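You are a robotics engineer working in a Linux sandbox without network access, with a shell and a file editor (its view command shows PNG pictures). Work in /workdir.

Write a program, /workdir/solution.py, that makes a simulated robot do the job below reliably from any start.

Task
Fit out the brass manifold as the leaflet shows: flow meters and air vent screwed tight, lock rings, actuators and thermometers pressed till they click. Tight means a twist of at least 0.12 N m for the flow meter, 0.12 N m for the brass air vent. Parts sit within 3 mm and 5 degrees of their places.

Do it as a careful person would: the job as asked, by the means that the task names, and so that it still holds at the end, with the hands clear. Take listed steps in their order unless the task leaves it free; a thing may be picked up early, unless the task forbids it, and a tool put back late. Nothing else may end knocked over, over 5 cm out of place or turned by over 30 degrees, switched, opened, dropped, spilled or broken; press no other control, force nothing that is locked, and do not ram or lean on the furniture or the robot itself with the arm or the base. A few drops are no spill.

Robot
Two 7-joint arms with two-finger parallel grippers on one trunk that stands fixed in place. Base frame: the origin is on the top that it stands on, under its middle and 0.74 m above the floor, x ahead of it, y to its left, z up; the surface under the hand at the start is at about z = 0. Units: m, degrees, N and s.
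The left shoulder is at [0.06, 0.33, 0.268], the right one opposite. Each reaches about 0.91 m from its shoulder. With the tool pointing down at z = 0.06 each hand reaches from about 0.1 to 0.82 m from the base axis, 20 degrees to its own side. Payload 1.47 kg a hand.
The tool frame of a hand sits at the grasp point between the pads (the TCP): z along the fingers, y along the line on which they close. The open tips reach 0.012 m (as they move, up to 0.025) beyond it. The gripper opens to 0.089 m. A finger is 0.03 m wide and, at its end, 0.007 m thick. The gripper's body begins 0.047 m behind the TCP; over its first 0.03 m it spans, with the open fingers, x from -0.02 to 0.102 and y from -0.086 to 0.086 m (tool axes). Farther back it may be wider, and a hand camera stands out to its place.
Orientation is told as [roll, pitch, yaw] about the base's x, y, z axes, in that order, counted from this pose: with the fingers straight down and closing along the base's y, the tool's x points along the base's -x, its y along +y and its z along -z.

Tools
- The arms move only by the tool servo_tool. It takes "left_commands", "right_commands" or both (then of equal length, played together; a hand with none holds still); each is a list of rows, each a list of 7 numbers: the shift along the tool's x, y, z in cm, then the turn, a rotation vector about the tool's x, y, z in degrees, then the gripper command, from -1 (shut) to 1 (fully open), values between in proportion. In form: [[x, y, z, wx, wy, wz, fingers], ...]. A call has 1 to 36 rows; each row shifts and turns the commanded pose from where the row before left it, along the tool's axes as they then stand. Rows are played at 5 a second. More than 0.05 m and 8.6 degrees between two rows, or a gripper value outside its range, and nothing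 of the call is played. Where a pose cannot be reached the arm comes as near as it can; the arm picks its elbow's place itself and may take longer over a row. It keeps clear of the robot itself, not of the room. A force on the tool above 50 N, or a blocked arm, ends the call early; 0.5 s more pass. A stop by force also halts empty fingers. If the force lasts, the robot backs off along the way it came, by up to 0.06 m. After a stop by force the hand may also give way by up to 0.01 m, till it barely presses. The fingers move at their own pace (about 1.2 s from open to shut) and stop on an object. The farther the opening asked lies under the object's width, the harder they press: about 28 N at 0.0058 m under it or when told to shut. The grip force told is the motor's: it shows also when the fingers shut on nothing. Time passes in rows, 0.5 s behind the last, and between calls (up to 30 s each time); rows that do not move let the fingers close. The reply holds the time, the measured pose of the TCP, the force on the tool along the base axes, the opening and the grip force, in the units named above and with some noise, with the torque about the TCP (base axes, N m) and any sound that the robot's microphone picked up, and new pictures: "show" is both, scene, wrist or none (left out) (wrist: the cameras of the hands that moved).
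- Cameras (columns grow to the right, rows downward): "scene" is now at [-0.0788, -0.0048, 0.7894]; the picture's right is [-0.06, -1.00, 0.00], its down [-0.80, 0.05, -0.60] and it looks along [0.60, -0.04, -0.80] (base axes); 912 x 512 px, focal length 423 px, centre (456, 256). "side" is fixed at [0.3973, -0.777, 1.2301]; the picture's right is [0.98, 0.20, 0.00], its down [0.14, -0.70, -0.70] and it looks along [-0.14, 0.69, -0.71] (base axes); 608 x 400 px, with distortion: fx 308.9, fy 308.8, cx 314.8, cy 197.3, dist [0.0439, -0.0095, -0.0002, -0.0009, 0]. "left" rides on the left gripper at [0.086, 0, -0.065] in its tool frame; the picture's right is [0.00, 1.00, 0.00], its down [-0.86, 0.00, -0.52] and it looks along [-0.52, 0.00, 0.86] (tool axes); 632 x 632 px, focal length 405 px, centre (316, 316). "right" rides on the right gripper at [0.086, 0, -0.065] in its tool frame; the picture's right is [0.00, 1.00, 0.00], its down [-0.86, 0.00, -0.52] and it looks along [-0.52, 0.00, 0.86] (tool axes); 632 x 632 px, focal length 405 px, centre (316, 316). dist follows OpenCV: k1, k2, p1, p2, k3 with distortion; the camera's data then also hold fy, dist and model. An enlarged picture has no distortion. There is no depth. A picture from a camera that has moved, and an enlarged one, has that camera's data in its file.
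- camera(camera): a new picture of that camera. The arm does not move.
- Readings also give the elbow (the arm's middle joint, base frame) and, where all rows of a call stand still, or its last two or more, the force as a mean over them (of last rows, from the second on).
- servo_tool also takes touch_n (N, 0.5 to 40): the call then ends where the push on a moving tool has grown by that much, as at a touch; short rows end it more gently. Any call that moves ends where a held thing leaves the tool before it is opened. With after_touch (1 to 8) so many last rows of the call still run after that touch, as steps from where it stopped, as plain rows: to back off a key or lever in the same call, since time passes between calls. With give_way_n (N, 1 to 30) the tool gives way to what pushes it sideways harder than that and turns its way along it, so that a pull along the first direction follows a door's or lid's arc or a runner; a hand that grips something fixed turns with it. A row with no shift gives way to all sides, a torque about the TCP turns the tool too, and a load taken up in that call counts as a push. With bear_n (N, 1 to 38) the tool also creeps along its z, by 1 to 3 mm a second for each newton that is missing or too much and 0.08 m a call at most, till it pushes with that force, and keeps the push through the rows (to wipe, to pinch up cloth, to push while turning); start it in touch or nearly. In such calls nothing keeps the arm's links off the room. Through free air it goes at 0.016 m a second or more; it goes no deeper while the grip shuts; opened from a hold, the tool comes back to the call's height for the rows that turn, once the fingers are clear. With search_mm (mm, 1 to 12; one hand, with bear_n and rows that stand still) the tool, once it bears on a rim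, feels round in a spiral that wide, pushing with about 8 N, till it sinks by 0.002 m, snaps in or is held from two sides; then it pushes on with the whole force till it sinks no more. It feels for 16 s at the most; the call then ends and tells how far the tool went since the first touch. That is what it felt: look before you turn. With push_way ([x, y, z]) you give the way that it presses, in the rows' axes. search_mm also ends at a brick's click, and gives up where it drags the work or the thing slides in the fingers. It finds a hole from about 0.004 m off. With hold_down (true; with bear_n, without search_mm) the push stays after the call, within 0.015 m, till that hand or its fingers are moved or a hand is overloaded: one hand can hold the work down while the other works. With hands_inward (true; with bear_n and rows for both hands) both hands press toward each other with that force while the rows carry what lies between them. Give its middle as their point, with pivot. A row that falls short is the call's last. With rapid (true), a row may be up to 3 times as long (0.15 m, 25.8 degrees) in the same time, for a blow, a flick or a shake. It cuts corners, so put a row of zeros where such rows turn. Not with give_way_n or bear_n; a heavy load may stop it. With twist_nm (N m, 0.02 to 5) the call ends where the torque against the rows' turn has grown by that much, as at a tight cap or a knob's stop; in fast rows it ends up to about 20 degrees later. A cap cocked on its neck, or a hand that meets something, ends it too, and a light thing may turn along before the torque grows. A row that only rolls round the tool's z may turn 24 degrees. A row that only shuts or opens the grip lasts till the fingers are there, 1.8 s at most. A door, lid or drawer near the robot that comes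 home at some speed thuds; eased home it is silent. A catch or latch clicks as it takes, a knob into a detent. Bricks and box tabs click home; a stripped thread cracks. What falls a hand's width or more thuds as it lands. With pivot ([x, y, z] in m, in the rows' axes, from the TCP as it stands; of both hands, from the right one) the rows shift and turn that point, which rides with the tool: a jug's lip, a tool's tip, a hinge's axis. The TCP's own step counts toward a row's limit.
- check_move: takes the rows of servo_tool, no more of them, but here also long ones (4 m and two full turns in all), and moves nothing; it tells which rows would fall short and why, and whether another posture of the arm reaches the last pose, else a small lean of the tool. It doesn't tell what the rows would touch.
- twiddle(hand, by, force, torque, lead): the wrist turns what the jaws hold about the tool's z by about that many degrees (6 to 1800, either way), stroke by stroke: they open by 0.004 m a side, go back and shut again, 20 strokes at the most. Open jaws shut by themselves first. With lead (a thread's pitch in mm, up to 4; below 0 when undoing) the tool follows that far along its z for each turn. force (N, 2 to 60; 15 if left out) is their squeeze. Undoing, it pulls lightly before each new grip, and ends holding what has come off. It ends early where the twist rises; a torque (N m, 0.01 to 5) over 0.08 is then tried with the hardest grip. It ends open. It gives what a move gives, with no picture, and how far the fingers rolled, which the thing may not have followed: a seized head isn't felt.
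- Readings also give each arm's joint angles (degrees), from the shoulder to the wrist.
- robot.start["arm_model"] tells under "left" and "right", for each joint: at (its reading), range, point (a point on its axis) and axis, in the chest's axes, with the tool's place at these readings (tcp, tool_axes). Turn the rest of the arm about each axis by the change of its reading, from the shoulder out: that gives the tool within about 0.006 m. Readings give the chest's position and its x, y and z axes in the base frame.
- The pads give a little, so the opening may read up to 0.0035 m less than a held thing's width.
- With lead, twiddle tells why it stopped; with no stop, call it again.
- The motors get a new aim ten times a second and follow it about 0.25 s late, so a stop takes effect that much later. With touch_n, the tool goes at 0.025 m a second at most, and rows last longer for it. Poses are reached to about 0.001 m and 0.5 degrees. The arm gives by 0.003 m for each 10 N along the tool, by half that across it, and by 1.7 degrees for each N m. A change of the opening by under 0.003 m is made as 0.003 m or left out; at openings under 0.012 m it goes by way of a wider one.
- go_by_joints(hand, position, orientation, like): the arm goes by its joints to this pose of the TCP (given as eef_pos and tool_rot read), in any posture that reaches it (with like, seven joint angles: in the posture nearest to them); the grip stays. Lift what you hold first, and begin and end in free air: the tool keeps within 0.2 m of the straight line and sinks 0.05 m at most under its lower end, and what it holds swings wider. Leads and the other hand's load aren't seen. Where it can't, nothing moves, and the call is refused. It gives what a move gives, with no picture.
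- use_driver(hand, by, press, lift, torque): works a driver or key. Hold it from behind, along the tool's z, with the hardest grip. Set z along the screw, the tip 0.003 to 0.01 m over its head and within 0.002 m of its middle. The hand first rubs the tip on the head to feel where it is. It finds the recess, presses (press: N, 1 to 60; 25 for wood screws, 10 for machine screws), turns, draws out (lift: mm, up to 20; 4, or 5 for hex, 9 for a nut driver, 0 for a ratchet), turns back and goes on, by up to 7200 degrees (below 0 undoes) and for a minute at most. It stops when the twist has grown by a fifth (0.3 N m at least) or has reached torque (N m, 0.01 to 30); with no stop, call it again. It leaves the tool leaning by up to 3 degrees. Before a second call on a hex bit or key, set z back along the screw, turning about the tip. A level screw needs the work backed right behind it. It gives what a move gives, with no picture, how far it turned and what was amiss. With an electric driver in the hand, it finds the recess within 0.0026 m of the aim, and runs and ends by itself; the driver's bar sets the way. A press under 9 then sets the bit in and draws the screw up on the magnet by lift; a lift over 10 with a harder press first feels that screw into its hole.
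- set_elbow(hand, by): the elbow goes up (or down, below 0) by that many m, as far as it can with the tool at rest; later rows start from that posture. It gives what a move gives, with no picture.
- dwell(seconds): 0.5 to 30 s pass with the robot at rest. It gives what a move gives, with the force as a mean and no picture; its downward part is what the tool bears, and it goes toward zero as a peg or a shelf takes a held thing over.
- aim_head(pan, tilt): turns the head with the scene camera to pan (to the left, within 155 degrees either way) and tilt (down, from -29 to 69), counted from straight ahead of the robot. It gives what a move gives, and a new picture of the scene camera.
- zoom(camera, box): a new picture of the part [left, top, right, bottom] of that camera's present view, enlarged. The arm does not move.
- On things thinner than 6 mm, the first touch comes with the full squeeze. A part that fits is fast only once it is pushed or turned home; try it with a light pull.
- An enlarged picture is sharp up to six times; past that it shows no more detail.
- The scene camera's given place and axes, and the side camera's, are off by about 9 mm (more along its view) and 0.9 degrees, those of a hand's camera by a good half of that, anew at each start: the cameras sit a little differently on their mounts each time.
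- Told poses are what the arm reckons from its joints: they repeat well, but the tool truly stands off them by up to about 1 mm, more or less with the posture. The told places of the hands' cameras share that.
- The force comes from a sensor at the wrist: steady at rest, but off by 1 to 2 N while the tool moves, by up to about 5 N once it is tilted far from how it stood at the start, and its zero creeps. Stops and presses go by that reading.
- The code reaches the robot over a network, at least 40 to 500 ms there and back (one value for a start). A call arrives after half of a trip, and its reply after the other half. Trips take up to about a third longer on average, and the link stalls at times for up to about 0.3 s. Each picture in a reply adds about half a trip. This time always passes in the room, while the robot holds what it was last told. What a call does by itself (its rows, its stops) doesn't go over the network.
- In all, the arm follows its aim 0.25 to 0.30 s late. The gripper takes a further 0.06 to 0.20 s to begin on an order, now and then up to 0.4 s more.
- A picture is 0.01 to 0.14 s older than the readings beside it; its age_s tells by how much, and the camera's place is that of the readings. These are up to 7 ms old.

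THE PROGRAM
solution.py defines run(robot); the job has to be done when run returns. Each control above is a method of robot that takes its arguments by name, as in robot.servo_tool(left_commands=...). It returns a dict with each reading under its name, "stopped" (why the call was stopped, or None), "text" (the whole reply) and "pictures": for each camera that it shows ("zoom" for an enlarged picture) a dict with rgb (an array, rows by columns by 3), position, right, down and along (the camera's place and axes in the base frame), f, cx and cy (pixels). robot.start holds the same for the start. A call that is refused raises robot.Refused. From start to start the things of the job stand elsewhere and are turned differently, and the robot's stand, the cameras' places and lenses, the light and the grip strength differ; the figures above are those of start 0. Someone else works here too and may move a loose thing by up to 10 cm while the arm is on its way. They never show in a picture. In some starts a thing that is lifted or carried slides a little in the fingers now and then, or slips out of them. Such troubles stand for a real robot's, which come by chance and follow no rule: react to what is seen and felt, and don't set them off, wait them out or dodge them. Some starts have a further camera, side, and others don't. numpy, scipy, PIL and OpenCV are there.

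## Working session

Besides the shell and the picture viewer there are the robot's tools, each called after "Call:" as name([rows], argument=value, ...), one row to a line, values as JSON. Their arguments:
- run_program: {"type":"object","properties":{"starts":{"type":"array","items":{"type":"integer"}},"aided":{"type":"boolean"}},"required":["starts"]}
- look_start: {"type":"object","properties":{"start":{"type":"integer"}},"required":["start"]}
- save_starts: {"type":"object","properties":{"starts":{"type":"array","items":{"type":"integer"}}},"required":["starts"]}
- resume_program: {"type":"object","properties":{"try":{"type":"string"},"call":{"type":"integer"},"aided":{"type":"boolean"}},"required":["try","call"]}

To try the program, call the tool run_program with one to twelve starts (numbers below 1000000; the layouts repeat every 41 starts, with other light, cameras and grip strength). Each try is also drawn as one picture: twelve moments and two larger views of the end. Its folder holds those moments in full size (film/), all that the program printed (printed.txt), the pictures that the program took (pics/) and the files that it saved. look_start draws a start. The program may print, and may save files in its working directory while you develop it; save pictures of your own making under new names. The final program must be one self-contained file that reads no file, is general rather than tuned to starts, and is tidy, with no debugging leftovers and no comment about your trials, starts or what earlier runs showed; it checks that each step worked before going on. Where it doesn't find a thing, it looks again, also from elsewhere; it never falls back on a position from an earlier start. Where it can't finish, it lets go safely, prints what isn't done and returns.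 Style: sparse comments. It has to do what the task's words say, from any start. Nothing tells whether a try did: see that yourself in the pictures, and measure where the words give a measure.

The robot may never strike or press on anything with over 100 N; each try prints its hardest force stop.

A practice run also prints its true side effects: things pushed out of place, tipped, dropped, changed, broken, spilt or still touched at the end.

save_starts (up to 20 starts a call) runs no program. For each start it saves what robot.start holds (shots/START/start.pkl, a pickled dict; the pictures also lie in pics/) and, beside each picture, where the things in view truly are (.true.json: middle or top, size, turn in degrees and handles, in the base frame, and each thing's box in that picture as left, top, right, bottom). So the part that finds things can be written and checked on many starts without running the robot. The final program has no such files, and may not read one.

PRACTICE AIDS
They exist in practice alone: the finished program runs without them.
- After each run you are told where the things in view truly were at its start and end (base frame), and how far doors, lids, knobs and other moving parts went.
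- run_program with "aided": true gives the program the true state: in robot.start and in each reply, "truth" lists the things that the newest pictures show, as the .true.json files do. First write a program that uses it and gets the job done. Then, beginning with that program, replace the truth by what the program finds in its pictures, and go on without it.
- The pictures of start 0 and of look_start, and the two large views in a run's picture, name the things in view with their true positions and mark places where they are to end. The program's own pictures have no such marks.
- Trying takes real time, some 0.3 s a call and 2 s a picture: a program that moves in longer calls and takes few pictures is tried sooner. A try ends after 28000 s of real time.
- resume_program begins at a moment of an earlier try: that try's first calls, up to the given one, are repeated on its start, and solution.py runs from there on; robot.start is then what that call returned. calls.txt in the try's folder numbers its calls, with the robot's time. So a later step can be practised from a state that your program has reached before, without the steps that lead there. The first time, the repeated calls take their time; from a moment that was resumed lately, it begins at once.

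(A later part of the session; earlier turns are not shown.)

```bash
cd /workdir; cat src/e_arm.py
```

```text
# ---------------------------------------------------------------- the arms

OPEN = 0.089


def reach_of_tips(width):
    """How far the finger tips stand beyond the TCP at this opening."""
    return 0.055 * np.sqrt(1 - (0.645 - (OPEN - width) / 0.11) ** 2) - 0.030


def finger_boxes(width, pad=0):
    """Pads, their backs, knuckles and links in the tool's axes, grown by pad mm."""
    inner, tip = 500 * width, 1000 * reach_of_tips(width)
    sizes = ((15.5, 7.2, 0, 45), (9, 14.5, 8, 45), (13, 22, 44, 52), (13, 32, 52, 62), (13, 42, 62, 100))
    return [Box((-x - pad, x + pad), (side * (inner - pad / 2), side * (inner + y + pad)), (tip - z1, tip - z0 + pad))
            for x, y, z0, z1 in sizes for side in (-1, 1)]


HAND_BODY = np.vstack([box.shell(0.011) for box in (Box((-22, 22), (-45, 45), (-80, -47)), Box((22, 103), (-46, 46), (-120, -47)),
                                                    Box((-42, 42), (-62, 62), (-170, -80)))])


@functools.lru_cache(64)
def hand_points(width):
    return np.vstack([box.shell(0.006) for box in finger_boxes(width)] + [HAND_BODY])


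class Grasp(Frame):
    """The tool in a part's axes, and the part's width between the pads."""

    def __init__(self, frame, width):
        super().__init__(frame.p, frame.R)
        self.width = width


def grasp_at(height, width, lean, depth, side=0.0, roll=0):
    """The tool leans camera up by so many degrees, its tips so deep past that height of the part's axis."""
    R = turn([np.radians(roll), 0, 0]) @ DOWNWARD @ turn([0, np.radians(lean), 0])
    return Grasp(Frame(height * UP + R @ [side, 0, depth - reach_of_tips(width)], R), width)


def tools_at(frame, grasp):
    """The poses of the tool with this grasp of a part at this frame, from above or from the side."""
    level = bearing(np.cross(UP, frame.axis) @ frame.R) - bearing(grasp.R[:, int(abs(grasp.R[2, 1]) < 0.7)])
    tools = [frame * Frame(R=turn(UP * (level + spin))) * grasp for spin in np.radians(np.arange(0, 360, 10))]
    return [tool for tool in tools if tool.axis[2] < 0.1]


def pad_corners(width):
    return np.array([[x, y * (width / 2 + 0.007), reach_of_tips(width)] for x in (-0.0155, 0.0155) for y in (-1, 1)])


def grasps(kind, frame):
    """Ways to hold a part for its seat that keep the hand off the floor: a few for each lean, the plainest first."""
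    band, reach, corners = np.outer(np.arange(*kind.band, 0.0005), UP), reach_of_tips(kind.width), pad_corners(kind.width)
    found = []
    for lean in np.arange(-14, 15) * 11.25:
        options = []
        for depth, side in itertools.product((6, 3, 0, -3), range(-12, 13, 3)):
            grasp = grasp_at(kind.pinch, kind.width, lean, depth / 1000, side / 1000)
            x, _, z = grasp.local(band).T
            contact = 0.5 * np.sum((np.abs(x) < 0.014) & (z < reach - 0.0015) & (z > -0.01))
            if contact >= 4 and (abs(lean) > 80 or grasp(corners)[:, 2].min() > (0.007 if kind.screwed else 0.0015)):
                options.append((abs(lean) / 12 + (lean < 0) + (6 - depth) / 4 + abs(side) / 5 + max(0, 7 - contact) / 2, grasp))
        options = ((cost, grasp) for cost, grasp in sorted(options, key=lambda option: option[0])
                   if any(gap(tool(corners), FLOORS).min() > 0.0018 for tool in tools_at(frame, grasp)[::9 if frame.tilt < 10 else 1]))
        found += itertools.islice(options, 3)
    return [grasp for _, grasp in sorted(found, key=lambda option: option[0])]


def pinches(kind, frame):
    """Any ways to lift a part, end to end or across its axis, the steepest first."""
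    shape, reach, sides = kind.shape, reach_of_tips(OPEN), (0, -0.008, 0.008)
    found = [grasp_at(shape.middle[2], shape.height, 0, 0.002, side, roll) for side in sides for roll in (-90, 90)]
    for height, lean, side in itertools.product(np.arange(0.002, shape.height, 0.006), range(-165, 181, 15), sides):
        x, y, z = grasp_at(height, OPEN, lean, 0.001, side).local(shape.hull).T
        half = np.abs(y[(np.abs(x) < 0.017) & (z < reach + 0.001)]).max(initial=0)
        borne = (np.abs(x) < 0.013) & (np.abs(z - reach + 0.015) < 0.0145) & (np.abs(y) > half - 0.0002)
        if borne.sum() >= 4 and z.min() > reach - 0.05:
            found.append(grasp_at(height, 2 * half, lean, 0.001, side))
    slants = [min((tool.axis[2] for tool in tools_at(frame, grasp)), default=1) for grasp in found]
    costs = [slant + 5 * abs(grasp.local(shape.middle)[0]) for slant, grasp in zip(slants, found)]
    return [found[i] for i in np.argsort(costs) if slants[i] < -0.5]


class Chain:
    """An arm's kinematics in the base frame."""

    def __init__(self, start, hand):
        model = start['arm_model'][hand]
        chest = Frame(start['chest position'], np.array(start['chest axes']).T)
        self.zero, self.limits = np.radians(model['at']), np.radians(model['range'])
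        self.points, self.axes = chest(model['point']), unit(np.array(model['axis']) @ chest.R.T)
        self.tool = chest * Frame(model['tcp'], Rotation.from_matrix(np.array(model['tool_axes']).T).as_matrix())
        self.shoulder = self.points[1]

    def forward(self, q):
        frame, points, axes = Frame(), [], []
        for point, axis, angle in zip(self.points, self.axes, q - self.zero):
            points.append(frame(point))
            axes.append(frame.R @ axis)
            R = turn(axis * angle)
            frame = frame * Frame(point - R @ point, R)
        return frame * self.tool, np.array(points), np.array(axes)

    def spans(self, goal):
        """A quick test whether the wrist is near enough to the shoulder."""
        x, y, z = goal.local(self.shoulder)
        return np.hypot(z + 0.247, np.hypot(x, y) - 0.076) < 0.642

    def solve(self, goal):
        """Joint angles with the elbow straight above the arm and room to every limit, or None."""
        q = np.radians([0, 15, 0, 110, 0, 55, 0])
        tool, _, axes = self.forward(q)
        q[0] = wrap(bearing(goal.p - self.shoulder) - bearing(tool.p - self.shoulder)) * axes[0, 2]
        tool, _, axes = self.forward(q)
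        q[6] = wrap(bearing(goal.R[:, 1]) - bearing(tool.R[:, 1])) * axes[6, 2]
        low = np.maximum(self.limits[:, 0] + 0.1, np.radians([-180, -90, -1, 42, -130, -95, -155]))
        high = np.minimum(self.limits[:, 1] - 0.1, np.radians([180, 120, 1, 180, 130, 180, 155]))
        for _ in range(30):
            tool, points, axes = self.forward(q)
            miss = np.r_[goal.p - tool.p, 0.2 * turn_of(goal.R @ tool.R.T)]
            if np.linalg.norm(miss) < 3e-4:
                return q if abs(q[5]) > 0.2 else None
            J = np.vstack([np.cross(axes, tool.p - points).T, 0.2 * axes.T]) * [1, 1, 0, 1, 1, 1, 1]
            step = J.T @ np.linalg.solve(J @ J.T + 1e-4 * np.eye(6), miss)
            q = np.clip(q + step * min(1, 0.4 / np.abs(step).max()), low, high)
        return None

    def links(self, q):
        """Points along the middle of the arm, from halfway up the upper arm to the hand."""
        tool, points, _ = self.forward(q)
        bends = [(points[1] + points[2]) / 2, points[2], points[3], points[5], points[6], tool([0, 0, -0.15])]
        return np.vstack([np.linspace(a, b, 8) for a, b in zip(bends, bends[1:])])


class Arm:
    """One arm with its hand and camera. Frames are in the kit's axes, as this arm finds them."""

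    def __init__(self, robot, hand, world, readings):
        self.robot, self.hand, self.world, self.readings = robot, hand, world, readings
        self.chain = Chain(robot.start, hand)
        self.kit, self.calibrated, self.parked = Frame(), False, False
        picture = robot.start['pictures'][hand]
        axes = Rotation.from_matrix(np.array([picture['right'], picture['down'], picture['along']]).T)
        self.mount = self.eye = self.told.inverse() * Frame(picture['position'], axes.as_matrix())
        self.opening = OPEN
        self.part = self.hold = self.span = None
        self.unloaded, self.clicked = np.zeros(3), False

    def read(self, name):
        return np.array(self.readings[f'{self.hand}_{name}'], float)

    @property
    def told(self):
        return Frame(self.read('eef_pos'), Rotation.from_euler('xyz', self.read('tool_rot'), degrees=True).as_matrix() @ DOWNWARD)

    @property
    def tool(self):
        return self.kit.inverse() * self.told

    @property
    def force(self):
        return self.read('wrist_force') @ self.kit.R

    @property
    def width(self):
        return float(self.read('grip_width'))

    @property
    def carried(self):
        return self.tool * self.hold

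    @property
    def shoulder(self):
        return self.kit.local(self.chain.shoulder)

    def call(self, control, **arguments):
        try:
            reply = getattr(self.robot, control)(**arguments)
        except self.robot.Refused as refusal:
            raise Setback(f'{control} was refused: {refusal}')
        self.readings.update(reply)
        self.clicked |= any(sound in str(reply.get('heard')) for sound in ('snap', 'click'))
        if self.part and (self.width < self.span / 2 or 'left the tool' in (reply['stopped'] or '')):
            part = self.part
            part.frame, part.state, self.part = self.carried, 'lost', None
            raise Setback(f'the {part.kind.name} slipped out of the fingers')
        return reply

    def play(self, rows, **options):
        """Plays rows of shift (m) and turn (radians) in the tool's axes."""
        fingers = 2 * self.opening / OPEN - 1
        rows = [[float(v) for v in (*row[:3] * 100, *np.degrees(row[3:]), fingers)] for row in rows]
        for first in range(0, len(rows), 36):
            reply = self.call('servo_tool', **{f'{self.hand}_commands': rows[first:first + 36], 'show': 'none', **options})
            if reply['stopped']:
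                break
        return reply

    def rows(self, goals, step):
        rows, last = [], self.tool
        for goal in goals:
            shift, swing = goal.p - last.p, turn_of(last.R.T @ goal.R)
            n = int(max(np.linalg.norm(shift) / step, np.degrees(np.linalg.norm(swing)) / 8)) + 1
            rows += [np.r_[shift @ last.R @ turn(swing * i / n), swing] / n for i in range(n)]
            last = goal
        return rows

    def move(self, *goals, step=0.035, **options):
        reply = self.play(self.rows(goals, step), **options)
        if reply['stopped']:
            raise Setback(f"the {self.hand} arm was stopped: {reply['stopped']}")
        return reply

    def miss(self, goal):
        return np.linalg.norm(goal.p - self.tool.p) + 0.05 * np.linalg.norm(turn_of(goal.R @ self.tool.R.T))

    def settle(self, goal, within=0.0006):
        for _ in range(3):
            if self.miss(goal) > within:
                self.move(goal, touch_n=10)
        if self.miss(goal) > 0.003:
            raise Setback(f'the {self.hand} arm falls short')

    def feel(self, goal, newtons, step=0.005):
        """Moves towards the goal; true if something was touched on the way."""
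        return bool(self.play(self.rows([goal], step), touch_n=newtons)['stopped'])

    def descend(self, goal):
        if self.feel(goal, 6):
            raise Setback(f'the {self.hand} hand met something on its way down')

    def tare(self):
        self.unloaded, self.clicked = self.force, False

    def bear(self, newtons, travel):
        """Bears down in steps, giving way sideways, up to a click, that force or that much travel; then eases off."""
        lowest = self.tool.p[2] - travel
        for _ in range(24):
            push = self.force - self.unloaded
            if self.clicked or self.tool.p[2] < lowest or push[2] > newtons - 1.5:
                break
            shift = np.r_[np.clip(push[:2] * 0.00025, -0.001, 0.001), -0.00042 * min(newtons - push[2], 7)]
            self.play([np.r_[shift @ self.tool.R / 3, 0, 0, 0]] * 3, touch_n=12)
        self.ease_off()

    def ease_off(self):
        for _ in range(6):
            push = self.force - self.unloaded
            if np.linalg.norm(push) > 2.5:
                self.play([np.r_[push * [0.00025, 0.00025, 0.00038] @ self.tool.R / 2, 0, 0, 0]] * 2)

    def feel_for_hole(self):
        self.play([STILL] * 2, bear_n=9, search_mm=4, push_way=(-UP @ self.tool.R).tolist())
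        self.ease_off()

    def grip(self, opening):
        if opening != self.opening:
            self.opening = opening
            self.play([STILL])

    def let_go(self, state, opening):
        part, self.part = self.part, None
        part.frame, part.state = self.carried, state
        self.grip(opening)

    def look(self):
        picture = self.play([STILL], show='wrist')['pictures'][self.hand]
        hand = [(box, self.eye.inverse()) for box in finger_boxes(self.width, 1)]
        if self.part:
            hand.append((self.part.kind.shape, self.eye.inverse() * self.hold))
        view = View(picture, self.tool * self.eye, hand)
        self.world.balance(view)
        return view

    def correct(self, view, x):
        """Takes over a nudge of the camera that the manifold's picture asks for."""
        nudge = Frame().nudged(x, 0.1 * UP)
        self.kit, view.camera = self.kit * nudge.inverse(), nudge * view.camera

    def look_at_manifold(self):
        view = self.look()
        x = self.world.align(view)
        if x is not None:
            self.correct(view, x)
        return view

    def joints_for(self, tool):
        q = self.chain.solve(self.kit * tool)
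        if q is not None:
            links = self.kit.local(self.chain.links(q))
            if gap(links, self.world.solids() + [(LeafletZone, Frame())], 0.07).min() > 0.055:
                return q
        return None

    def load(self):
        points = hand_points(self.width)
        return np.vstack([points, self.hold(self.part.kind.shape.hull)]) if self.part else points

    def above(self, tool, points=None):
        """The tool raised till everything that it carries clears everything on the board."""
        lowest = tool(self.load() if points is None else points)[:, 2].min()
        return tool.shifted(UP * max(0, self.world.ceiling() + 0.015 - lowest))

    def rise(self):
        goal = self.above(self.tool)
        if goal.p[2] > self.tool.p[2] + 0.003:
            self.move(self.tool.shifted(UP * min(0.015, goal.p[2] - self.tool.p[2])), step=0.008)
            self.move(goal, step=0.025)

    def travel(self, goal):
        """Over the top of everything to a goal in free air, turning the way that the joints allow."""
        self.parked = False
        self.rise()
        start, q0, q1 = self.tool, np.radians(self.read('joint angles')), self.chain.solve(self.kit * goal)
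        if q1 is None:
            raise Setback(f'the {self.hand} arm does not reach')
        points, path = self.load(), []
        n = int(max(np.linalg.norm(goal.p - start.p) / 0.034, np.degrees(np.abs(q1 - q0).max()) / 9)) + 1
        for share in np.arange(1, n) / n:
            R = self.kit.R.T @ self.chain.forward(q0 + share * (q1 - q0))[0].R
            tool = self.above(Frame(start.p + share * (goal.p - start.p), R), points)
            while self.calibrated and LeafletZone.distance(tool(points)).min() < 0.005:
                tool = tool.shifted(0.01 * UP)
            path.append(tool)
        self.move(*path, goal, step=0.03 if self.part else 0.045)
        if self.miss(goal) > 0.006 or abs(self.read('joint angles')[2]) > 60:
            self.repose(goal)

    def repose(self, goal):
        """Takes the elbow-up posture by the joints, well above the work."""
        toward = unit((self.shoulder - goal.p) * [1, 1, 0]) * max(0, np.linalg.norm((self.shoulder - goal.p)[:2]) - 0.55)
        high = goal.shifted(toward + UP * max(0, 0.36 - goal.p[2]))
        q = self.chain.solve(self.kit * high)
        if q is None:
            raise Setback(f'the {self.hand} arm does not reach')
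        self.move(Frame(high.p, self.tool.R))
        self.by_joints(self.kit * high, q)
        self.move(goal)

    def by_joints(self, told, q):
        angles = Rotation.from_matrix(told.R @ DOWNWARD).as_euler('xyz', degrees=True)
        self.call('go_by_joints', hand=self.hand, position=told.p.tolist(), orientation=angles.tolist(), like=np.degrees(q).tolist())

    def outward(self, point, swing=0, lean=0):
        """The tool at a point, its camera swung so many degrees from straight away from the shoulder."""
        heading = bearing(np.array(point) - self.shoulder) + np.radians(180 + swing)
        return Frame(point, turn(UP * heading) @ DOWNWARD @ turn([0, np.radians(lean), 0]))

    def resting_place(self):
        return self.outward(self.kit.local([0.42, self.chain.shoulder[1] * 1.15, 0.38]))

    def unfold(self):
        goal = self.resting_place()
        self.move(self.tool.shifted(UP * max(0, goal.p[2] - self.tool.p[2])), Frame(goal.p, self.tool.R))
        self.by_joints(self.kit * goal, self.chain.solve(self.kit * goal))
        self.parked = True

    def park(self):
        if not self.parked:
            self.travel(self.resting_place())
            self.parked = True

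    def stance(self, frame, grasp, opening, part=None):
        """The best tool pose for this grasp of a part at this frame, or None."""
        points = hand_points(round(opening, 3))
        carried = np.vstack([points, grasp.inverse().p])
        leaflet = Frame([min(0, frame.p[0] + 0.11), 0, 0])
        solids = self.world.solids(part) + [(LeafletZone, leaflet)]
        tools = [tool for tool in tools_at(frame, grasp) if gap(tool(pad_corners(opening)), solids, 0.002).min() > 0.0012]
        swings = [wrap(bearing(np.cross(tool.R[:, 1], -UP)) - bearing(tool.p - self.shoulder)) / 1.6 for tool in tools]
        best, least = None, np.inf
        for cost, tool in sorted(((s * s + 4 * abs(t.R[2, 1]), t) for s, t in zip(swings, tools)), key=lambda option: option[0]):
            raised = self.above(tool, carried)
            if cost > least or not self.chain.spans(self.kit * raised):
                continue
            swept = np.vstack([tool(points), tool(points[::3]) + 0.015 * UP, tool(points[1::3]) + 0.04 * UP])
            gaps = np.array([gap(swept, [solid], 0.009).min() for solid in solids])
            cost += np.sum((1 - gaps / 0.009) ** 2) * 4
            if gaps.min() > 0.0012 and cost < least and all(self.joints_for(t) is not None for t in (tool, raised)):
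                best, least = tool, cost
        return best
```

```bash
cd /workdir; cat src/f_job.py; cat dev/z_dev.py dev/z_drop.py dev/build.sh
```

```text
# ---------------------------------------------------------------- the job

SIDES = ((0, 25), (70, 10), (-70, 10))
Take = collections.namedtuple('Take', 'arm grasp opening tool')


class Job:
    def __init__(self, robot):
        self.world, readings = World(), dict(robot.start)
        self.arms = [Arm(robot, hand, self.world, readings) for hand in HANDS]

    @property
    def holder(self):
        return next((arm for arm in self.arms if arm.part), None)

    def nearest(self, *points):
        return sorted(self.arms, key=lambda arm: max(np.linalg.norm((p - arm.shoulder)[:2]) for p in points))

    def use(self, arm):
        for other in self.arms:
            if other is not arm:
                other.park()
        if not arm.calibrated:
            self.calibrate(arm)
        return arm

    # ------------------------------------------------------------ looking

    def find_kit(self):
        for arm in self.arms:
            arm.kit, arm.calibrated = Frame(), False
        spots = [(x, y, side) for x, y in ((0.5, 0.17), (0.66, 0.2), (0.5, 0.4), (0.38, 0.1)) for side in (-1, 1)]
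        for x, y, side in spots:
            arm, other = self.arms[::side]
            other.park()
            arm.travel(arm.outward([x, side * y, 0.37], lean=30))
            view = arm.look()
            for guess in list(self.world.guesses(view)):
                view.camera = guess.inverse() * arm.told * arm.eye
                x = self.world.align(view, wide=True)
                if x is not None:
                    arm.kit = guess
                    arm.correct(view, x)
                    arm.kit = other.kit = Frame(arm.kit.p * [1, 1, 0], turn(UP * bearing(arm.kit.R[:, 0])))
                    return
        raise Setback('the manifold is not in sight')

    def vantage(self, arm, target, height, swing=0, lean=0):
        """A pose within reach from which the camera has the target well in view."""
        tool = arm.outward(target * [1, 1, 0] + height * UP, swing, lean)
        ray = (tool * arm.eye).R @ unit(np.array([0, -0.2, 1]))
        camera = (tool * arm.eye).p
        tool = tool.shifted((target - camera - ray * (target[2] - camera[2]) / ray[2]) * [1, 1, 0])
        for back in np.arange(0, 0.16, 0.02):
            goal = arm.above(tool.shifted(back * unit((arm.shoulder - tool.p) * [1, 1, 0])))
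            if arm.joints_for(goal) is not None and LeafletZone.distance(goal(arm.load())).min() > 0.01:
                return goal
        return None

    def calibrate(self, arm):
        """Finds the kit's frame and the camera's place on the hand from several sides of the manifold."""
        arm.grip(OPEN)
        shots = []
        for swing, lean, height in ((0, 30, 0.24), (95, 0, 0.21), (0, 0, 0.2), (-95, 0, 0.21), (50, 15, 0.2), (-50, 15, 0.2)):
            goal = self.vantage(arm, np.array([0, -0.02, 0.1]), height, swing, lean)
            if goal is not None and len(shots) < 4:
                arm.travel(goal)
                view = arm.look()
                x = self.world.align(view, wide=True)
                if x is not None:
                    shots.append((view, arm.tool, x))
        if len(shots) < 3:
            raise Setback(f'the {arm.hand} camera does not make out the manifold')

        def camera(x, i):
            tool = Frame().nudged(x[:6], 0.1 * UP) * shots[i][1]
            return (tool * arm.eye.nudged(x[6:12])).nudged(x[12 + 6 * i:18 + 6 * i], 0.1 * UP)

        sightings = [self.world.manifold(shot[0], lambda x, i=i: camera(x, i)) for i, shot in enumerate(shots)]
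        sigma = np.r_[spread((30, 30, 1.5), (0.1, 0.1, 5)), spread(5, 0.6), np.tile(spread(0.4, 0.06), len(shots))]
        x = refine(sightings, np.r_[np.zeros(12), np.ravel([shot[2] for shot in shots])], sigma, (3, 3, 2, 2))
        arm.kit = arm.kit * Frame().nudged(x[:6], 0.1 * UP).inverse()
        arm.eye, arm.calibrated = arm.eye.nudged(x[6:12]), True

    def view_of(self, target, swing=0, lean=25):
        """A picture of the target from whichever arm gets there, or None."""
        for arm in self.nearest(target):
            goal = self.vantage(arm, target, 0.2, swing, lean)
            if goal is not None:
                self.use(arm).grip(OPEN)
                arm.travel(goal)
                return arm.look_at_manifold() if np.linalg.norm(target[:2]) < 0.15 else arm.look()
        return None

    def find(self, kind, seat):
        """Looks for missing parts of the kind: where they were last, then all over the board and from other sides."""
        spots = [part.frame.p for part in self.world.of('lost', kind)]
        spots += sorted(np.array([[0, -0.26, 0], [0, 0.26, 0], [0, 0, 0]]),
                        key=lambda spot: np.linalg.norm(spot - spots[0]) if spots else 0)
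        for (side, passes), spot in itertools.product(zip(SIDES + ((0, 0),), (2, 2, 2, 3)), spots):
            view = self.world.missing(kind) and self.view_of(np.r_[spot[:2], 0.04], *side)
            if view:
                for part in self.world.of('lost', kind):
                    if not self.world.of('seated') and self.world.in_seat(view, part, seat, FOUND):
                        part.state = 'seated'
                self.world.update(view, [kind], passes)

    def check_hold(self, arm, view):
        """Measures how the held part sits in the fingers."""
        tool, hold = arm.tool, arm.hold
        pinch, sigma = UP * (reach_of_tips(arm.span) - 0.006), spread((1.5, 0.4, 1.5), (0.3, 1.5, 0.3))
        view.hand = view.hand[:-1]
        sighting = Sighting(view, arm.part.kind.shape, lambda x: (tool * arm.eye, tool * hold.nudged(x, pinch)), [])
        near = refine([sighting], sighting.scan(STILL, offsets(1.5, 0.5, 1.5, ry=2, step=0.5), 2)[0], sigma)
        far = sighting.scan(STILL, offsets(8, 0, 10, ry=16, turn_step=2), 3)[0]
        far = refine([sighting], sighting.scan(far, offsets(2, 0.5, 2, ry=3, step=0.5), 2)[0], 3 * sigma)
        near_score, far_score = sighting.score(near)[0], sighting.score(far)[0]
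        if max(near_score, far_score) > 0.25:
            arm.hold = hold.nudged(far if far_score > near_score + 0.06 else near, pinch)

    def inspect(self, arm, part, seat):
        """Makes sure by eye that the part is home."""
        kind = part.kind
        arm.rise()
        views = itertools.chain([arm.look_at_manifold()], (self.view_of(seat.p, *side) for side in SIDES))
        if not any(view and self.world.in_seat(view, part, seat) for view in views):
            part.state = 'lost'
            raise Setback(f'the {kind.name} is not in its seat')
        if part.frame.p[2] > kind.home + 0.0025 or part.frame.tilt > 5:
            raise Setback(f'the {kind.name} is not home')
        part.frame, part.state = Frame(np.r_[seat.p[:2], kind.home]), 'fast'

    # ------------------------------------------------------------ planning

    def takes(self, part, seat, ways=grasps):
        """Each way to take the part, the plainest first."""
        for grasp, arm in itertools.product(ways(part.kind, part.frame), self.nearest(part.middle, seat.p)):
            for opening in grasp.width + np.array([0.014, 0.008] if ways is grasps else [0.01, 0.005]):
                tool = arm.stance(part.frame, grasp, opening, part)
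                if tool:
                    yield Take(arm, grasp, opening, tool)
                    break

    def take_for(self, part, goal, takes):
        """The first of the takes with which the part can be brought to the goal, or None."""
        return next((take for take in takes if take.arm.stance(goal, take.grasp, take.grasp.width + 0.006, part)), None)

    def rests(self, part):
        """Frames in which the part can be left on the board, the more upright ones first."""
        spots, others = list(self.world.clear_spots(part)), [s for s in self.world.solids(part) if s[0] not in (TABLE, BOARD)]
        frames = (frame for rise in part.kind.lies for spot in spots for frame in resting(part.kind, spot, rise, 45))
        return (frame for frame in frames if gap(frame(part.kind.shape.hull), others).min() > 0.003)

    def plan_relay(self, part, seat):
        """A take and a rest from which the part can go straight to its seat or, failing that, is any better off."""
        takes, frame = list(self.takes(part, seat))[::2], part.frame
        cramped, second_best = not takes, None
        takes += itertools.islice(self.takes(part, seat, pinches), 8)
        for rest in self.rests(part):
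            take = rest.tilt < frame.tilt + 70 and self.take_for(part, rest, takes)
            if take:
                part.frame = rest
                direct = self.take_for(part, seat, self.takes(part, seat))
                part.frame = frame
                if direct:
                    return take, rest
                if not second_best and (cramped or rest.tilt < frame.tilt - 20):
                    second_best = take, rest
        return second_best

    # ------------------------------------------------------------ handling

    def aim_at(self, arm, part, tool):
        """Looks again; gives the tool pose moved along with the part."""
        middle, axis = part.middle, part.frame.axis
        self.world.update(arm.look())
        if part.state != 'loose' or np.linalg.norm(part.middle - middle) > 0.005 or angle_between(axis, part.frame.axis) > 8:
            raise Setback(f'the {part.kind.name} is no longer where it was')
        return tool.nudged(np.r_[part.middle - middle, UP * turn_of(swing_onto(axis, part.frame.axis))], middle)

    def pick(self, part, arm, grasp, opening, tool):
        self.use(arm).grip(opening)
        arm.travel(arm.above(tool))
        tool = self.aim_at(arm, part, tool)
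        headroom = part.frame(part.kind.shape.hull)[:, 2].max() + 0.01 - tool(arm.load())[:, 2].min()
        for lift in (headroom, 0):
            arm.descend(tool.shifted(lift * UP))
            tool = self.aim_at(arm, part, tool)
        arm.settle(tool)
        arm.grip(0)
        if abs(arm.width - grasp.width) > 0.0035:
            part.state = 'lost'
            arm.grip(min(OPEN, max(opening, arm.width + 0.01)))
            raise Setback(f'the fingers did not close on the {part.kind.name} as they should')
        hold, way_out = arm.tool.inverse() * part.frame, self.world.way_out(part)
        arm.part, arm.hold, arm.span, part.state = part, hold.shifted([0, -hold(grasp.p)[1], 0]), grasp.width, 'held'
        if way_out.any():
            arm.feel(arm.tool.shifted(way_out + 0.004 * UP), 8)
        arm.rise()

    def bring(self, goal, standoff):
        """Carries the held part to so far over the goal; gives the tool pose at which it is at the goal."""
        arm = self.holder
        tool = arm.stance(goal, arm.hold.inverse(), arm.span + 0.006)
        if tool is None:
            raise Setback(f'the {arm.part.kind.name} can not be brought to its place in this grip')

        def pose():
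            R = swing_onto((tool * arm.hold).axis, goal.axis) @ tool.R
            return Frame(goal.p - R @ arm.hold.p, R)

        arm.travel(arm.above(pose()))
        self.check_hold(arm, arm.look_at_manifold())
        arm.descend(pose().shifted(UP * standoff))
        arm.settle(pose().shifted(UP * standoff))
        arm.tare()
        return pose()

    def set_down(self, rest=None):
        arm = self.holder
        if arm:
            width = arm.span + 0.006
            rest = rest or next((rest for rest in self.rests(arm.part) if arm.stance(rest, arm.hold.inverse(), width)), None)
            if rest is None:
                raise Setback(f'there is no room to put the {arm.part.kind.name} down')
            arm.feel(self.bring(rest, 0.005).shifted(-0.005 * UP), 3, step=0.002)
            arm.let_go('loose', width + 0.004)
            arm.rise()

    def fetch(self, kind, seat):
        """Takes up a part of the kind, fallen ones first; one that lies too awkwardly is laid anew instead."""
        parts = sorted(self.world.of('loose', kind), key=lambda part: (part.frame.tilt < 10, part.frame.p[0]))
        for part in parts:
            take = self.take_for(part, seat, self.takes(part, seat))
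            if take:
                return self.pick(part, *take)
        for part in parts:
            relay = self.plan_relay(part, seat)
            if relay:
                self.pick(part, *relay[0])
                self.set_down(relay[1])
                raise Setback(f'the {kind.name} had to be laid anew')
        raise DeadEnd(f'no {kind.name} is to be found that a hand can take')

    def insert(self, seat):
        arm, kind = self.holder, self.holder.part.kind
        for _ in range(2):
            tool = self.bring(seat, kind.entry - kind.rest + 0.004).shifted(-0.003 * UP)
            for help_along in (lambda: None, lambda: arm.bear(9, 0.002), arm.feel_for_hole, lambda: arm.bear(12, 0.002)):
                help_along()
                if arm.carried.p[2] > kind.rest + 0.0016:
                    arm.feel(Frame(np.r_[arm.tool.p[:2], tool.p[2]], tool.R), 4, step=0.002)
                if arm.carried.p[2] < kind.rest + 0.0016:
                    return
        raise Setback(f'the {kind.name} did not enter its seat')

    def approach(self, part, seat, grasps, opening):
        """Brings open fingers to a seated part, in the first of the grasps that a hand can make."""
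        for grasp, arm in itertools.product(grasps, self.nearest(seat.p)):
            tool = arm.stance(seat, grasp, opening, part)
            if tool:
                self.use(arm).rise()
                arm.grip(opening)
                arm.travel(arm.above(tool))
                if self.world.in_seat(arm.look_at_manifold(), part, seat):
                    tool = tool.shifted(UP * (part.frame.p[2] - seat.p[2]))
                arm.descend(tool)
                arm.settle(tool)
                return arm
        raise Setback(f'no hand reaches the {part.kind.name} in its seat')

    def screw(self, part, seat):
        kind, arm = part.kind, self.holder
        plain = grasp_at(kind.pinch, kind.width, 0, 0.006)
        if arm:
            in_line = arm.tool.tilt > 178 and np.linalg.norm(arm.hold.p[:2]) < 0.002 and abs(arm.hold.p[2] - plain.p[2]) < 0.004
            arm.let_go('seated', arm.opening if in_line else kind.width + 0.01)
        if not (arm and in_line):
            arm = self.approach(part, seat, [plain], kind.width + 0.012)
        for degrees in (1440, 540):
            reply = arm.call('twiddle', hand=arm.hand, by=degrees, force=20, torque=0.2, lead=2.0)
            arm.opening = arm.width
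            if reply['stopped']:
                break
        if 'twist' not in (reply['stopped'] or ''):
            raise Setback(f'the {kind.name} did not come tight')
        return arm

    def press(self, part, seat):
        """Pushes the part home in the grip or, if it slides in the fingers first, with their tips."""
        kind, arm = part.kind, self.holder
        if arm:
            arm.bear(38, arm.carried.p[2] - kind.home + 0.0015)
            arm.let_go('seated', kind.width + 0.008)
            if arm.clicked:
                return arm
        opening, height = kind.crown
        tips = [grasp_at(height + 0.004, opening, lean, 0, 0.014 * (lean > 0)) for lean in (0, 12, 24, 34, 45)]
        arm = self.approach(part, seat, tips, opening + 0.008)
        arm.grip(opening)
        arm.tare()
        if not arm.feel(arm.tool.shifted(UP * (kind.home - kind.rest - 0.007)), 4, step=0.002):
            raise Setback(f'the finger tips missed the {kind.name}')
        arm.bear(42, kind.rest - kind.home + 0.003)
        arm.grip(opening + 0.008)
        return arm

    # ------------------------------------------------------------ the leaflet's steps

    def prepare(self):
        for arm in self.arms:
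            if not arm.parked:
                arm.unfold()
        self.find_kit()
        for y in (0.26, -0.26):
            view = self.view_of(np.array([0, y, 0.03]))
            if view:
                self.world.update(view, KINDS)

    def fit(self, kind, seat):
        """One step, taken up wherever an earlier go at it ended."""
        self.set_down()
        if not self.world.of('seated'):
            self.find(kind, seat)
        if not self.world.of('seated'):
            self.fetch(kind, seat)
            self.insert(seat)
        part = (self.world.of('held') + self.world.of('seated'))[0]
        self.inspect((self.screw if kind.screwed else self.press)(part, seat), part, seat)

    def persist(self, action, *arguments, goes=12):
        while goes > 0:
            try:
                action(*arguments)
                return True
            except Setback as setback:
                print(f'Setback: {setback}.')
                goes -= 6 if isinstance(setback, DeadEnd) else 1
            for arm in self.arms:
                with contextlib.suppress(Setback):
                    arm.rise()
        return False

    def run(self):
        undone = list(LEAFLET)
        try:
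            going = self.persist(self.prepare, goes=3)
            while going and undone:
                kind, x, y = undone[0]
                going = self.persist(self.fit, kind, at(x, y, 1000 * kind.rest))
                undone = undone[going:]
        finally:
            for action in [self.set_down] + [arm.park for arm in self.arms]:
                self.persist(action, goes=3)
            for kind, x, y in undone:
                print(f"Not done: the {kind.name} on the {'FLOW' if x == FLOW else 'RETURN'} bar, {y} mm from the middle loop.")
        if not undone:
            print('The manifold is fitted out.')


def run(robot):
    Job(robot).run()


# ================================================================ development logging
import pickle, time, traceback
np.set_printoptions(precision=1, suppress=True, linewidth=220)
LOG = open('log.txt', 'w', buffering=1)
REC = []
NAMES = {'flow meter': 'flow meter', 'lock ring': 'red lock ring', 'air vent': 'brass air vent', 'actuator': 'white actuator',
         'red thermometer': 'red thermometer', 'blue thermometer': 'blue thermometer'}
_job = [None]
def log(*a): print('%6.1f' % _job[0].arms[0].readings['t'], *a, file=LOG)
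def fr(f): return (f.p.copy(), f.R.copy())
def truth_near(arm, kind, p):
    T = [t for t in arm.readings.get('truth', []) if t['name'] == NAMES[kind.name]]
    return min(T, key=lambda t: np.linalg.norm(t['centre'] - p)) if T else None
_call = Arm.call
def call(self, control, **k):
    try:
        r = _call(self, control, **k)
    except Setback:
        log('     >> heard', self.readings.get('heard'), self.readings.get('stopped'))
        raise
    finally:
        R = self.readings
        rows = k.get(self.hand + '_commands')
        extra = ''
        if self.part and 'truth' in R:
            p = (self.told * self.hold)(self.part.kind.shape.middle); t = truth_near(self, self.part.kind, p)
            if t: extra = 'true-believed %s tilt %s' % ((t['centre'] - p) * 1000, t['tilt'])
        log(' ', self.hand[0], control[:5], len(rows) if rows else '', {a: b for a, b in k.items() if a in ('touch_n', 'by', 'bear_n', 'twist_nm')} or '', 'p', self.tool.p * 1000,
            'F', self.force, 'M%.2f' % self.read('moment')[2], 'w%.1f' % (1000 * self.read('grip_width')), 'q', self.read('joint angles').round().astype(int), extra)
    if r['stopped'] or 'heard' in r or control == 'twiddle': log('     >>', (r['stopped'] or '')[:110], r.get('heard', ''), r.get('fingers rolled', ''))
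    if 'search_mm' in k: log(r['text'][:400])
    return r
Arm.call = call
_look = Arm.look
def look(self):
    v = _look(self)
    who = [f.name for f in traceback.extract_stack()][-4:-1]
    REC.append(dict(hand=self.hand, t=self.readings['t'], who=who, told=fr(self.told), kit=fr(self.kit), eye=fr(self.eye), width=float(self.read('grip_width')),
                    held=self.part and (self.part.kind.name, fr(self.hold)), truth=self.readings.get('truth'), png=cv2.imencode('.jpg', v.rgb[..., ::-1], [cv2.IMWRITE_JPEG_QUALITY, 97, cv2.IMWRITE_JPEG_SAMPLING_FACTOR, cv2.IMWRITE_JPEG_SAMPLING_FACTOR_444])[1],
                    f=v.focal, parts=[(p.kind.name, p.state, fr(p.frame)) for p in self.world.parts], wood=self.world.wood))
    log('VIEW', len(REC) - 1, who)
    return v
Arm.look = look
def gdesc(k, g):
    lean = np.degrees(np.arctan2(g.R[2, 0], -g.R[2, 2])); v = g.local(k.pinch * UP)
    return 'lean %.0f w%.0f%s' % (lean, 1000 * g.width, ' ends' * int(abs(g.R[2, 1]) > 0.7))
def desc(x):
    if isinstance(x, Kind): return x.name
    if isinstance(x, Frame): return '%s t%.0f' % (x.p * 1000, x.tilt)
    if isinstance(x, Arm): return x.hand
    if isinstance(x, Part): return '%s %s' % (x.kind.name, desc(x.frame))
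    return ''
def truth_of(part):
    arm = _job[0].arms[0]; p = arm.kit(part.middle); t = truth_near(arm, part.kind, p)
    return t and 'true-believed %s true tilt %s' % ((t['centre'] - p) @ arm.kit.R * 1000, t['tilt'])
def wrapm(cls, name, after=None):
    f = getattr(cls, name)
    def g(self, *a, **k):
        t = time.process_time()
        if not after: log('==', name, *[desc(x) for x in a], *([gdesc(a[0].kind, a[2]), 'open %.0f' % (1000 * a[3])] if name == 'pick' else []))
        try: r = f(self, *a, **k)
        except Setback as e:
            if name == 'fit' or name == 'prepare': log('SETBACK', e)
            raise
        if after:
            text = after(self, a, r)
            if text is not None: log('==', name, '%.1fs' % (time.process_time() - t), text)
        return r
    setattr(cls, name, g)
for n in ('prepare', 'fit', 'pick', 'insert', 'press', 'screw', 'approach', 'set_down'): wrapm(Job, n, (lambda s, a, r: a and desc(a[0]) or None) if n == 'set_down' else None)
wrapm(Arm, 'repose'); wrapm(Arm, 'feel_for_hole')
wrapm(Job, 'calibrate', lambda s, a, r: (a[0].hand, a[0].kit.p * 1000, np.degrees(turn_of(a[0].kit.R)).round(2).tolist(), (a[0].eye.p - a[0].mount.p) * 1000, np.degrees(turn_of(a[0].eye.R @ a[0].mount.R.T))))
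wrapm(Job, 'plan_relay', lambda s, a, r: r and desc(r[1]) or 'none')
wrapm(World, 'align', lambda s, a, r: r is not None and '%s %s' % (r[:3] * 1000, np.degrees(r[3:])))
SURE = {}; _last = [0]
_match = World.match
def match(self, kind, *a):
    r = _match(self, kind, *a); _last[0] = max(_last[0], r[1]); return r
World.match = match
def best():
    b, _last[0] = _last[0], 0
    return b
def followed(s, a, r):
    b = best()
    if r: SURE.setdefault(a[1].kind.name, []).append(b)
    if r is False or r and (b < 0.7 or a[1].frame.tilt > 5): return '%s %s sure %.2f %s' % (r, desc(a[1]), b, truth_of(a[1]))
wrapm(World, 'follow', followed)
wrapm(World, 'search', lambda s, a, r: '%s rises=%s sure %.2f %s %s' % (a[1].name, list(a[2]), r[1] + 0 * best(), r[0] and desc(r[0]), r[0] and truth_of(Part(a[1], r[0]))) if r[1] > 0.45 else None)
wrapm(World, 'in_seat', lambda s, a, r: '%s sure %.2f %s %s' % (r, best(), desc(a[1]), truth_of(a[1])))
_ch = Job.check_hold
def ch(self, arm, view):
    h = arm.hold; _ch(self, arm, view)
    log('== hold foot', (arm.hold.p - h.p) * 1000, 'turn', np.degrees(turn_of(arm.hold.R @ h.R.T)))
Job.check_hold = ch
def run(robot):
    job = _job[0] = Job(robot)
    try: job.run()
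    finally:
        log('SURE', {k: np.percentile(v, [0, 10, 50]).round(2).tolist() for k, v in SURE.items()})
        pickle.dump(REC, open('rec.pkl', 'wb')); print('t', job.arms[0].readings['t'], 'cpu %.0f' % time.process_time())


# ================================================================ development: deliberate drops
DROP = dict(left=None, kinds=None)
_rng = [None]
_play = Arm.play
def play(self, rows, **options):
    if self.part and DROP['left'] is not None and options.get('show') is None and self.carried.p[2] > 0 and any(np.any(r) for r in rows):
        if DROP['left'] >= len(rows):
            DROP['left'] -= len(rows)
        else:
            n, DROP['left'] = DROP['left'], None
            part = self.part
            f0, f1 = 2 * self.opening / OPEN - 1, 2 * (part.kind.width + 0.012) / OPEN - 1
            rr = [[float(v) for v in (*row[:3] * 100, *np.degrees(row[3:]), f0 if i < n else f1)] for i, row in enumerate((list(rows) + [STILL] * 4)[:n + 4])][:36]
            self.call('servo_tool', **{f'{self.hand}_commands': rr, 'show': 'none'})
            at_ = self.carried.p * 1000
            try:
                self.call('servo_tool', **{f'{self.hand}_commands': [[0, 0, 0, 0, 0, 0, 1.0]], 'show': 'none'})
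                self.move(self.tool.shifted(UP * 0.0)) if False else None
            finally:
                self.part = None
                part.frame, part.state = self.tool * self.hold, 'lost'
                self.opening = OPEN
                self.robot.dwell(seconds=2)
                T = self.robot.camera(camera='scene').get('truth', [])
                known = [p for p in self.world.parts if p is not part and p.kind is part.kind]
                for t in T:
                    if t['name'] == NAMES[part.kind.name]:
                        c = self.kit.local(np.array(t['centre']))
                        if all(np.linalg.norm(c - p.middle) > 0.012 for p in known):
                            log('DROPPED', part.kind.name, 'from', at_.round(), 'to', (c * 1000).round(), 'tilt', t['tilt'])
                            break
                else:
                    log('DROPPED', part.kind.name, 'from', at_.round(), 'to NOWHERE')
            raise Setback('deliberate drop')
    return _play(self, rows, **options)
Arm.play = play
GIVEN_UP = []
def missing(self, kind):
    return sum(step[0] is kind for step in LEAFLET) - GIVEN_UP.count(kind) > sum(part.kind is kind and part.state != 'lost' for part in self.parts)
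World.missing = missing
_insert = Job.insert
def job_run(self):
    rng = np.random.default_rng(int(abs(self.arms[0].readings['left_eef_pos'][0]) * 1e5))
    self.persist(self.prepare, goes=3)
    empty = []
    for kind, x, y in LEAFLET:
        if kind is RING and y in empty or not any(p.kind is kind and p.state != 'fast' for p in self.world.parts):
            continue
        DROP['left'] = int(rng.integers(0, 24))
        ok = self.persist(self.fit, kind, at(x, y, 1000 * kind.rest), goes=7)
        log('RESULT', kind.name, ok)
        DROP['left'] = None
        if not ok:
            self.persist(self.set_down, goes=2)
            if kind is METER: empty.append(y)
            for p in self.world.of('lost', kind) + self.world.of('seated', kind) + [p for p in self.world.of('loose', kind) if p.frame.tilt > 8][:1]:
                GIVEN_UP.append(kind)
                if p.state == 'lost': self.world.parts.remove(p)
                else: p.state, p.kind = 'junk', copy.copy(p.kind)
    for arm in self.arms: self.persist(arm.park, goes=2)
import copy
Job.run = job_run
#!/bin/sh
cd /workdir; cat src/[a-y]_*.py "$@" > solution.py; python3 -m py_compile solution.py && wc -l solution.py
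```

```bash
cd /workdir; for s in 1 11 14 36; do echo "=== $s"; grep -E "DROPPED|RESULT|SETBACK" runs/013_start$s/log.txt | cut -c1-170; done
```

```text
=== 1
 111.1 DROPPED flow meter from [-56.  50. 123.] to [-57.  41. 109.] tilt 90
 111.1 SETBACK deliberate drop
 258.5 SETBACK the right hand met something on its way down
 260.2 SETBACK there is no room to put the flow meter down
 260.2 SETBACK there is no room to put the flow meter down
 260.2 SETBACK there is no room to put the flow meter down
 260.2 SETBACK there is no room to put the flow meter down
 260.2 SETBACK there is no room to put the flow meter down
 260.2 RESULT flow meter False
 260.2 SETBACK there is no room to put the flow meter down
 260.2 SETBACK there is no room to put the flow meter down
 260.2 SETBACK there is no room to put the flow meter down
 260.2 SETBACK there is no room to put the flow meter down
 260.2 SETBACK there is no room to put the flow meter down
 260.2 SETBACK there is no room to put the flow meter down
 260.2 SETBACK there is no room to put the flow meter down
 260.2 RESULT flow meter False
 260.2 SETBACK there is no room to put the flow meter down
 260.2 SETBACK there is no room to put the flow meter down
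 260.2 SETBACK there is no room to put the flow meter down
 260.2 SETBACK there is no room to put the flow meter down
 260.2 SETBACK there is no room to put the flow meter down
 260.2 SETBACK there is no room to put the flow meter down
 260.2 SETBACK there is no room to put the flow meter down
 260.2 RESULT flow meter False
 260.2 SETBACK there is no room to put the flow meter down
 260.2 SETBACK there is no room to put the flow meter down
 260.2 SETBACK there is no room to put the flow meter down
 260.2 SETBACK there is no room to put the flow meter down
 260.2 SETBACK there is no room to put the flow meter down
 260.2 SETBACK there is no room to put the flow meter down
 260.2 SETBACK there is no room to put the flow meter down
 260.2 RESULT air vent False
 260.2 SETBACK there is no room to put the flow meter down
 260.2 SETBACK there is no room to put the flow meter down
 260.2 SETBACK there is no room to put the flow meter down
 260.2 SETBACK there is no room to put the flow meter down
 260.2 SETBACK there is no room to put the flow meter down
 260.2 SETBACK there is no room to put the flow meter down
 260.2 SETBACK there is no room to put the flow meter down
 260.2 RESULT actuator False
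 260.2 SETBACK there is no room to put the flow meter down
 260.2 SETBACK there is no room to put the flow meter down
 260.2 SETBACK there is no room to put the flow meter down
 260.2 SETBACK there is no room to put the flow meter down
 260.2 SETBACK there is no room to put the flow meter down
 260.2 SETBACK there is no room to put the flow meter down
 260.2 SETBACK there is no room to put the flow meter down
 260.2 RESULT actuator False
 260.2 SETBACK there is no room to put the flow meter down
 260.2 SETBACK there is no room to put the flow meter down
 260.2 SETBACK there is no room to put the flow meter down
 260.2 SETBACK there is no room to put the flow meter down
 260.2 SETBACK there is no room to put the flow meter down
 260.2 SETBACK there is no room to put the flow meter down
 260.2 SETBACK there is no room to put the flow meter down
 260.2 RESULT actuator False
 260.2 SETBACK there is no room to put the flow meter down
 260.2 SETBACK there is no room to put the flow meter down
 260.2 SETBACK there is no room to put the flow meter down
 260.2 SETBACK there is no room to put the flow meter down
 260.2 SETBACK there is no room to put the flow meter down
 260.2 SETBACK there is no room to put the flow meter down
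 260.2 SETBACK there is no room to put the flow meter down
 260.2 RESULT red thermometer False
 260.2 SETBACK there is no room to put the flow meter down
 260.2 SETBACK there is no room to put the flow meter down
 260.2 SETBACK there is no room to put the flow meter down
 260.2 SETBACK there is no room to put the flow meter down
 260.2 SETBACK there is no room to put the flow meter down
 260.2 SETBACK there is no room to put the flow meter down
 260.2 SETBACK there is no room to put the flow meter down
 260.2 RESULT blue thermometer False
=== 11
 111.2 DROPPED flow meter from [-54.  50. 123.] to [-104.   23.   25.] tilt 91
 111.2 SETBACK deliberate drop
 252.3 RESULT flow meter True
 277.8 DROPPED flow meter from [  90. -231.  126.] to [ 272. -279. -728.] tilt 97
 277.8 SETBACK deliberate drop
 791.2 SETBACK the flow meter had to be laid anew
1373.0 RESULT flow meter True
1383.2 SETBACK the flow meter is no longer where it was
1394.4 SETBACK no flow meter is to be found that a hand can take
1394.4 RESULT flow meter False
1452.8 DROPPED lock ring from [-53. -62. 175.] to [-183.  -68.    7.] tilt 0
1452.8 SETBACK deliberate drop
1543.1 RESULT lock ring True
1560.8 SETBACK the lock ring is no longer where it was
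1593.8 DROPPED lock ring from [ -48. -271.  175.] to [ -44. -270.   19.] tilt 0
1593.8 SETBACK deliberate drop
1627.6 SETBACK the lock ring can not be brought to its place in this grip
1651.7 SETBACK the lock ring is no longer where it was
1712.3 RESULT lock ring True
1737.9 DROPPED air vent from [ -79. -119.  174.] to [-162. -185.   18.] tilt 87
1737.9 SETBACK deliberate drop
1899.0 RESULT air vent True
1918.6 DROPPED actuator from [-76. 226. 175.] to [-79. 226.  39.] tilt 0
1918.6 SETBACK deliberate drop
1978.3 RESULT actuator True
2003.5 DROPPED actuator from [ 34.  95. 175.] to [-98. 221.  33.] tilt 91
2003.5 SETBACK deliberate drop
2079.2 RESULT actuator True
2103.9 DROPPED actuator from [ 55.  50. 174.] to [-6. 83. 83.] tilt 180
2103.9 SETBACK deliberate drop
2246.9 SETBACK the finger tips missed the actuator
2259.8 SETBACK the finger tips missed the actuator
2272.8 SETBACK the finger tips missed the actuator
2285.6 SETBACK the finger tips missed the actuator
2299.0 SETBACK the finger tips missed the actuator
2312.2 SETBACK the finger tips missed the actuator
2313.9 RESULT actuator False
2338.4 DROPPED red thermometer from [ 29. 177. 175.] to [ 37. 203.  25.] tilt 48
2338.4 SETBACK deliberate drop
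2407.1 RESULT red thermometer True
2431.4 DROPPED blue thermometer from [ 35.  17. 174.] to [-3. 41. 32.] tilt 180
2431.4 SETBACK deliberate drop
2436.3 SETBACK no blue thermometer is to be found that a hand can take
2436.3 RESULT blue thermometer False
=== 14
 111.5 DROPPED flow meter from [-43. -76. 124.] to [ -29. -175.   24.] tilt 100
 111.5 SETBACK deliberate drop
 249.7 RESULT flow meter True
 283.1 DROPPED flow meter from [-55.  -0. 175.] to [-155.   54.   17.] tilt 79
 283.1 SETBACK deliberate drop
 350.3 SETBACK the flow meter can not be brought to its place in this grip
 528.5 RESULT flow meter True
 580.2 DROPPED flow meter from [ -22. -141.  171.] to [ -15. -175.   25.] tilt 100
 580.2 SETBACK deliberate drop
 674.6 SETBACK the flow meter had to be laid anew
 820.9 RESULT flow meter True
 844.8 DROPPED lock ring from [ -50. -305.   27.] to [ -50. -304.   19.] tilt 0
 844.8 SETBACK deliberate drop
 866.1 SETBACK the lock ring is no longer where it was
 932.3 RESULT lock ring True
 957.6 DROPPED lock ring from [ -20. -152.  175.] to [ -10. -125.   23.] tilt 0
 957.6 SETBACK deliberate drop
1071.8 RESULT lock ring True
1071.8 SETBACK no lock ring is to be found that a hand can take
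1071.8 SETBACK no lock ring is to be found that a hand can take
1071.8 RESULT lock ring False
1129.6 DROPPED air vent from [-68.  -9. 174.] to [-155.  -85.   25.] tilt 115
1129.6 SETBACK deliberate drop
1156.1 SETBACK the air vent did not come tight
1170.0 SETBACK the air vent did not come tight
1185.8 SETBACK the air vent did not come tight
1201.4 SETBACK the air vent did not come tight
1217.2 SETBACK the air vent did not come tight
1233.0 SETBACK the air vent did not come tight
1235.2 RESULT air vent False
1261.8 DROPPED actuator from [  6.  58. 176.] to [ 37. 167.  36.] tilt 99
1261.8 SETBACK deliberate drop
1314.2 SETBACK the actuator is no longer where it was
1455.5 RESULT actuator True
1491.4 DROPPED actuator from [ 54.   0. 175.] to [ 716. -479. -720.] tilt 91
1491.4 SETBACK deliberate drop
1544.4 SETBACK the actuator is no longer where it was
1656.2 SETBACK the finger tips missed the actuator
1670.2 SETBACK the finger tips missed the actuator
1681.6 SETBACK the finger tips missed the actuator
1695.5 SETBACK the finger tips missed the actuator
1709.5 SETBACK the finger tips missed the actuator
1711.5 RESULT actuator False
1738.0 DROPPED actuator from [ 84. 225. 125.] to [ 84. 226.  39.] tilt 0
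1738.0 SETBACK deliberate drop
1792.9 RESULT actuator True
1818.4 DROPPED red thermometer from [ 16. 130. 174.] to [ 21. 186.  25.] tilt 48
1818.4 SETBACK deliberate drop
1899.2 RESULT red thermometer True
1925.7 DROPPED blue thermometer from [  8. 199. 174.] to [-17. 134.  29.] tilt 48
1925.7 SETBACK deliberate drop
2010.3 SETBACK the blue thermometer had to be laid anew
2020.7 SETBACK the blue thermometer is no longer where it was
2094.1 RESULT blue thermometer True
=== 36
 105.4 DROPPED flow meter from [ -29. -231.  124.] to [  -9. -183.   24.] tilt 97
 105.4 SETBACK deliberate drop
 238.8 RESULT flow meter True
 267.4 DROPPED flow meter from [  16. -115.  176.] to [   2. -189.   25.] tilt 97
 267.4 SETBACK deliberate drop
 329.0 SETBACK the right arm does not reach
 362.7 SETBACK the flow meter is no longer where it was
 418.3 SETBACK the flow meter had to be laid anew
 423.2 SETBACK the flow meter is no longer where it was
 607.1 RESULT flow meter True
 659.0 DROPPED flow meter from [ -44. -193.  189.] to [ -17. -198.   24.] tilt 97
 659.0 SETBACK deliberate drop
 692.6 SETBACK the flow meter did not come tight
 708.0 SETBACK the flow meter did not come tight
 720.8 SETBACK the flow meter did not come tight
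 734.8 SETBACK the flow meter did not come tight
 747.6 SETBACK the flow meter did not come tight
 760.4 SETBACK the flow meter did not come tight
 762.6 RESULT flow meter False
 782.8 DROPPED lock ring from [ -49. -305.   27.] to [ -49. -304.   20.] tilt 0
 782.8 SETBACK deliberate drop
 806.5 SETBACK the lock ring is no longer where it was
 872.8 RESULT lock ring True
 900.5 DROPPED lock ring from [ -13. -182.  178.] to [  56. -171.   20.] tilt 0
 900.5 SETBACK deliberate drop
 996.8 RESULT lock ring True
1022.9 DROPPED air vent from [-63.  38. 177.] to [-126.   11.   30.] tilt 87
1022.9 SETBACK deliberate drop
1032.8 SETBACK no air vent is to be found that a hand can take
1032.8 RESULT air vent False
1088.5 DROPPED actuator from [ 19.  25. 178.] to [-16.  39.  37.] tilt 91
1088.5 SETBACK deliberate drop
1172.6 RESULT actuator True
1196.3 DROPPED actuator from [ 84. 225. 178.] to [ 90. 231.  39.] tilt 0
1196.3 SETBACK deliberate drop
1254.3 RESULT actuator True
1254.3 SETBACK no actuator is to be found that a hand can take
1254.3 SETBACK no actuator is to be found that a hand can take
1254.3 RESULT actuator False
1307.2 DROPPED red thermometer from [ 21. 145. 178.] to [ 36. 224.  25.] tilt 48
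1307.2 SETBACK deliberate drop
1372.2 RESULT red thermometer True
1397.5 DROPPED blue thermometer from [ 15. 170. 179.] to [  9. 274.  28.] tilt 180
1397.5 SETBACK deliberate drop
1403.0 SETBACK no blue thermometer is to be found that a hand can take
1403.0 RESULT blue thermometer False
```

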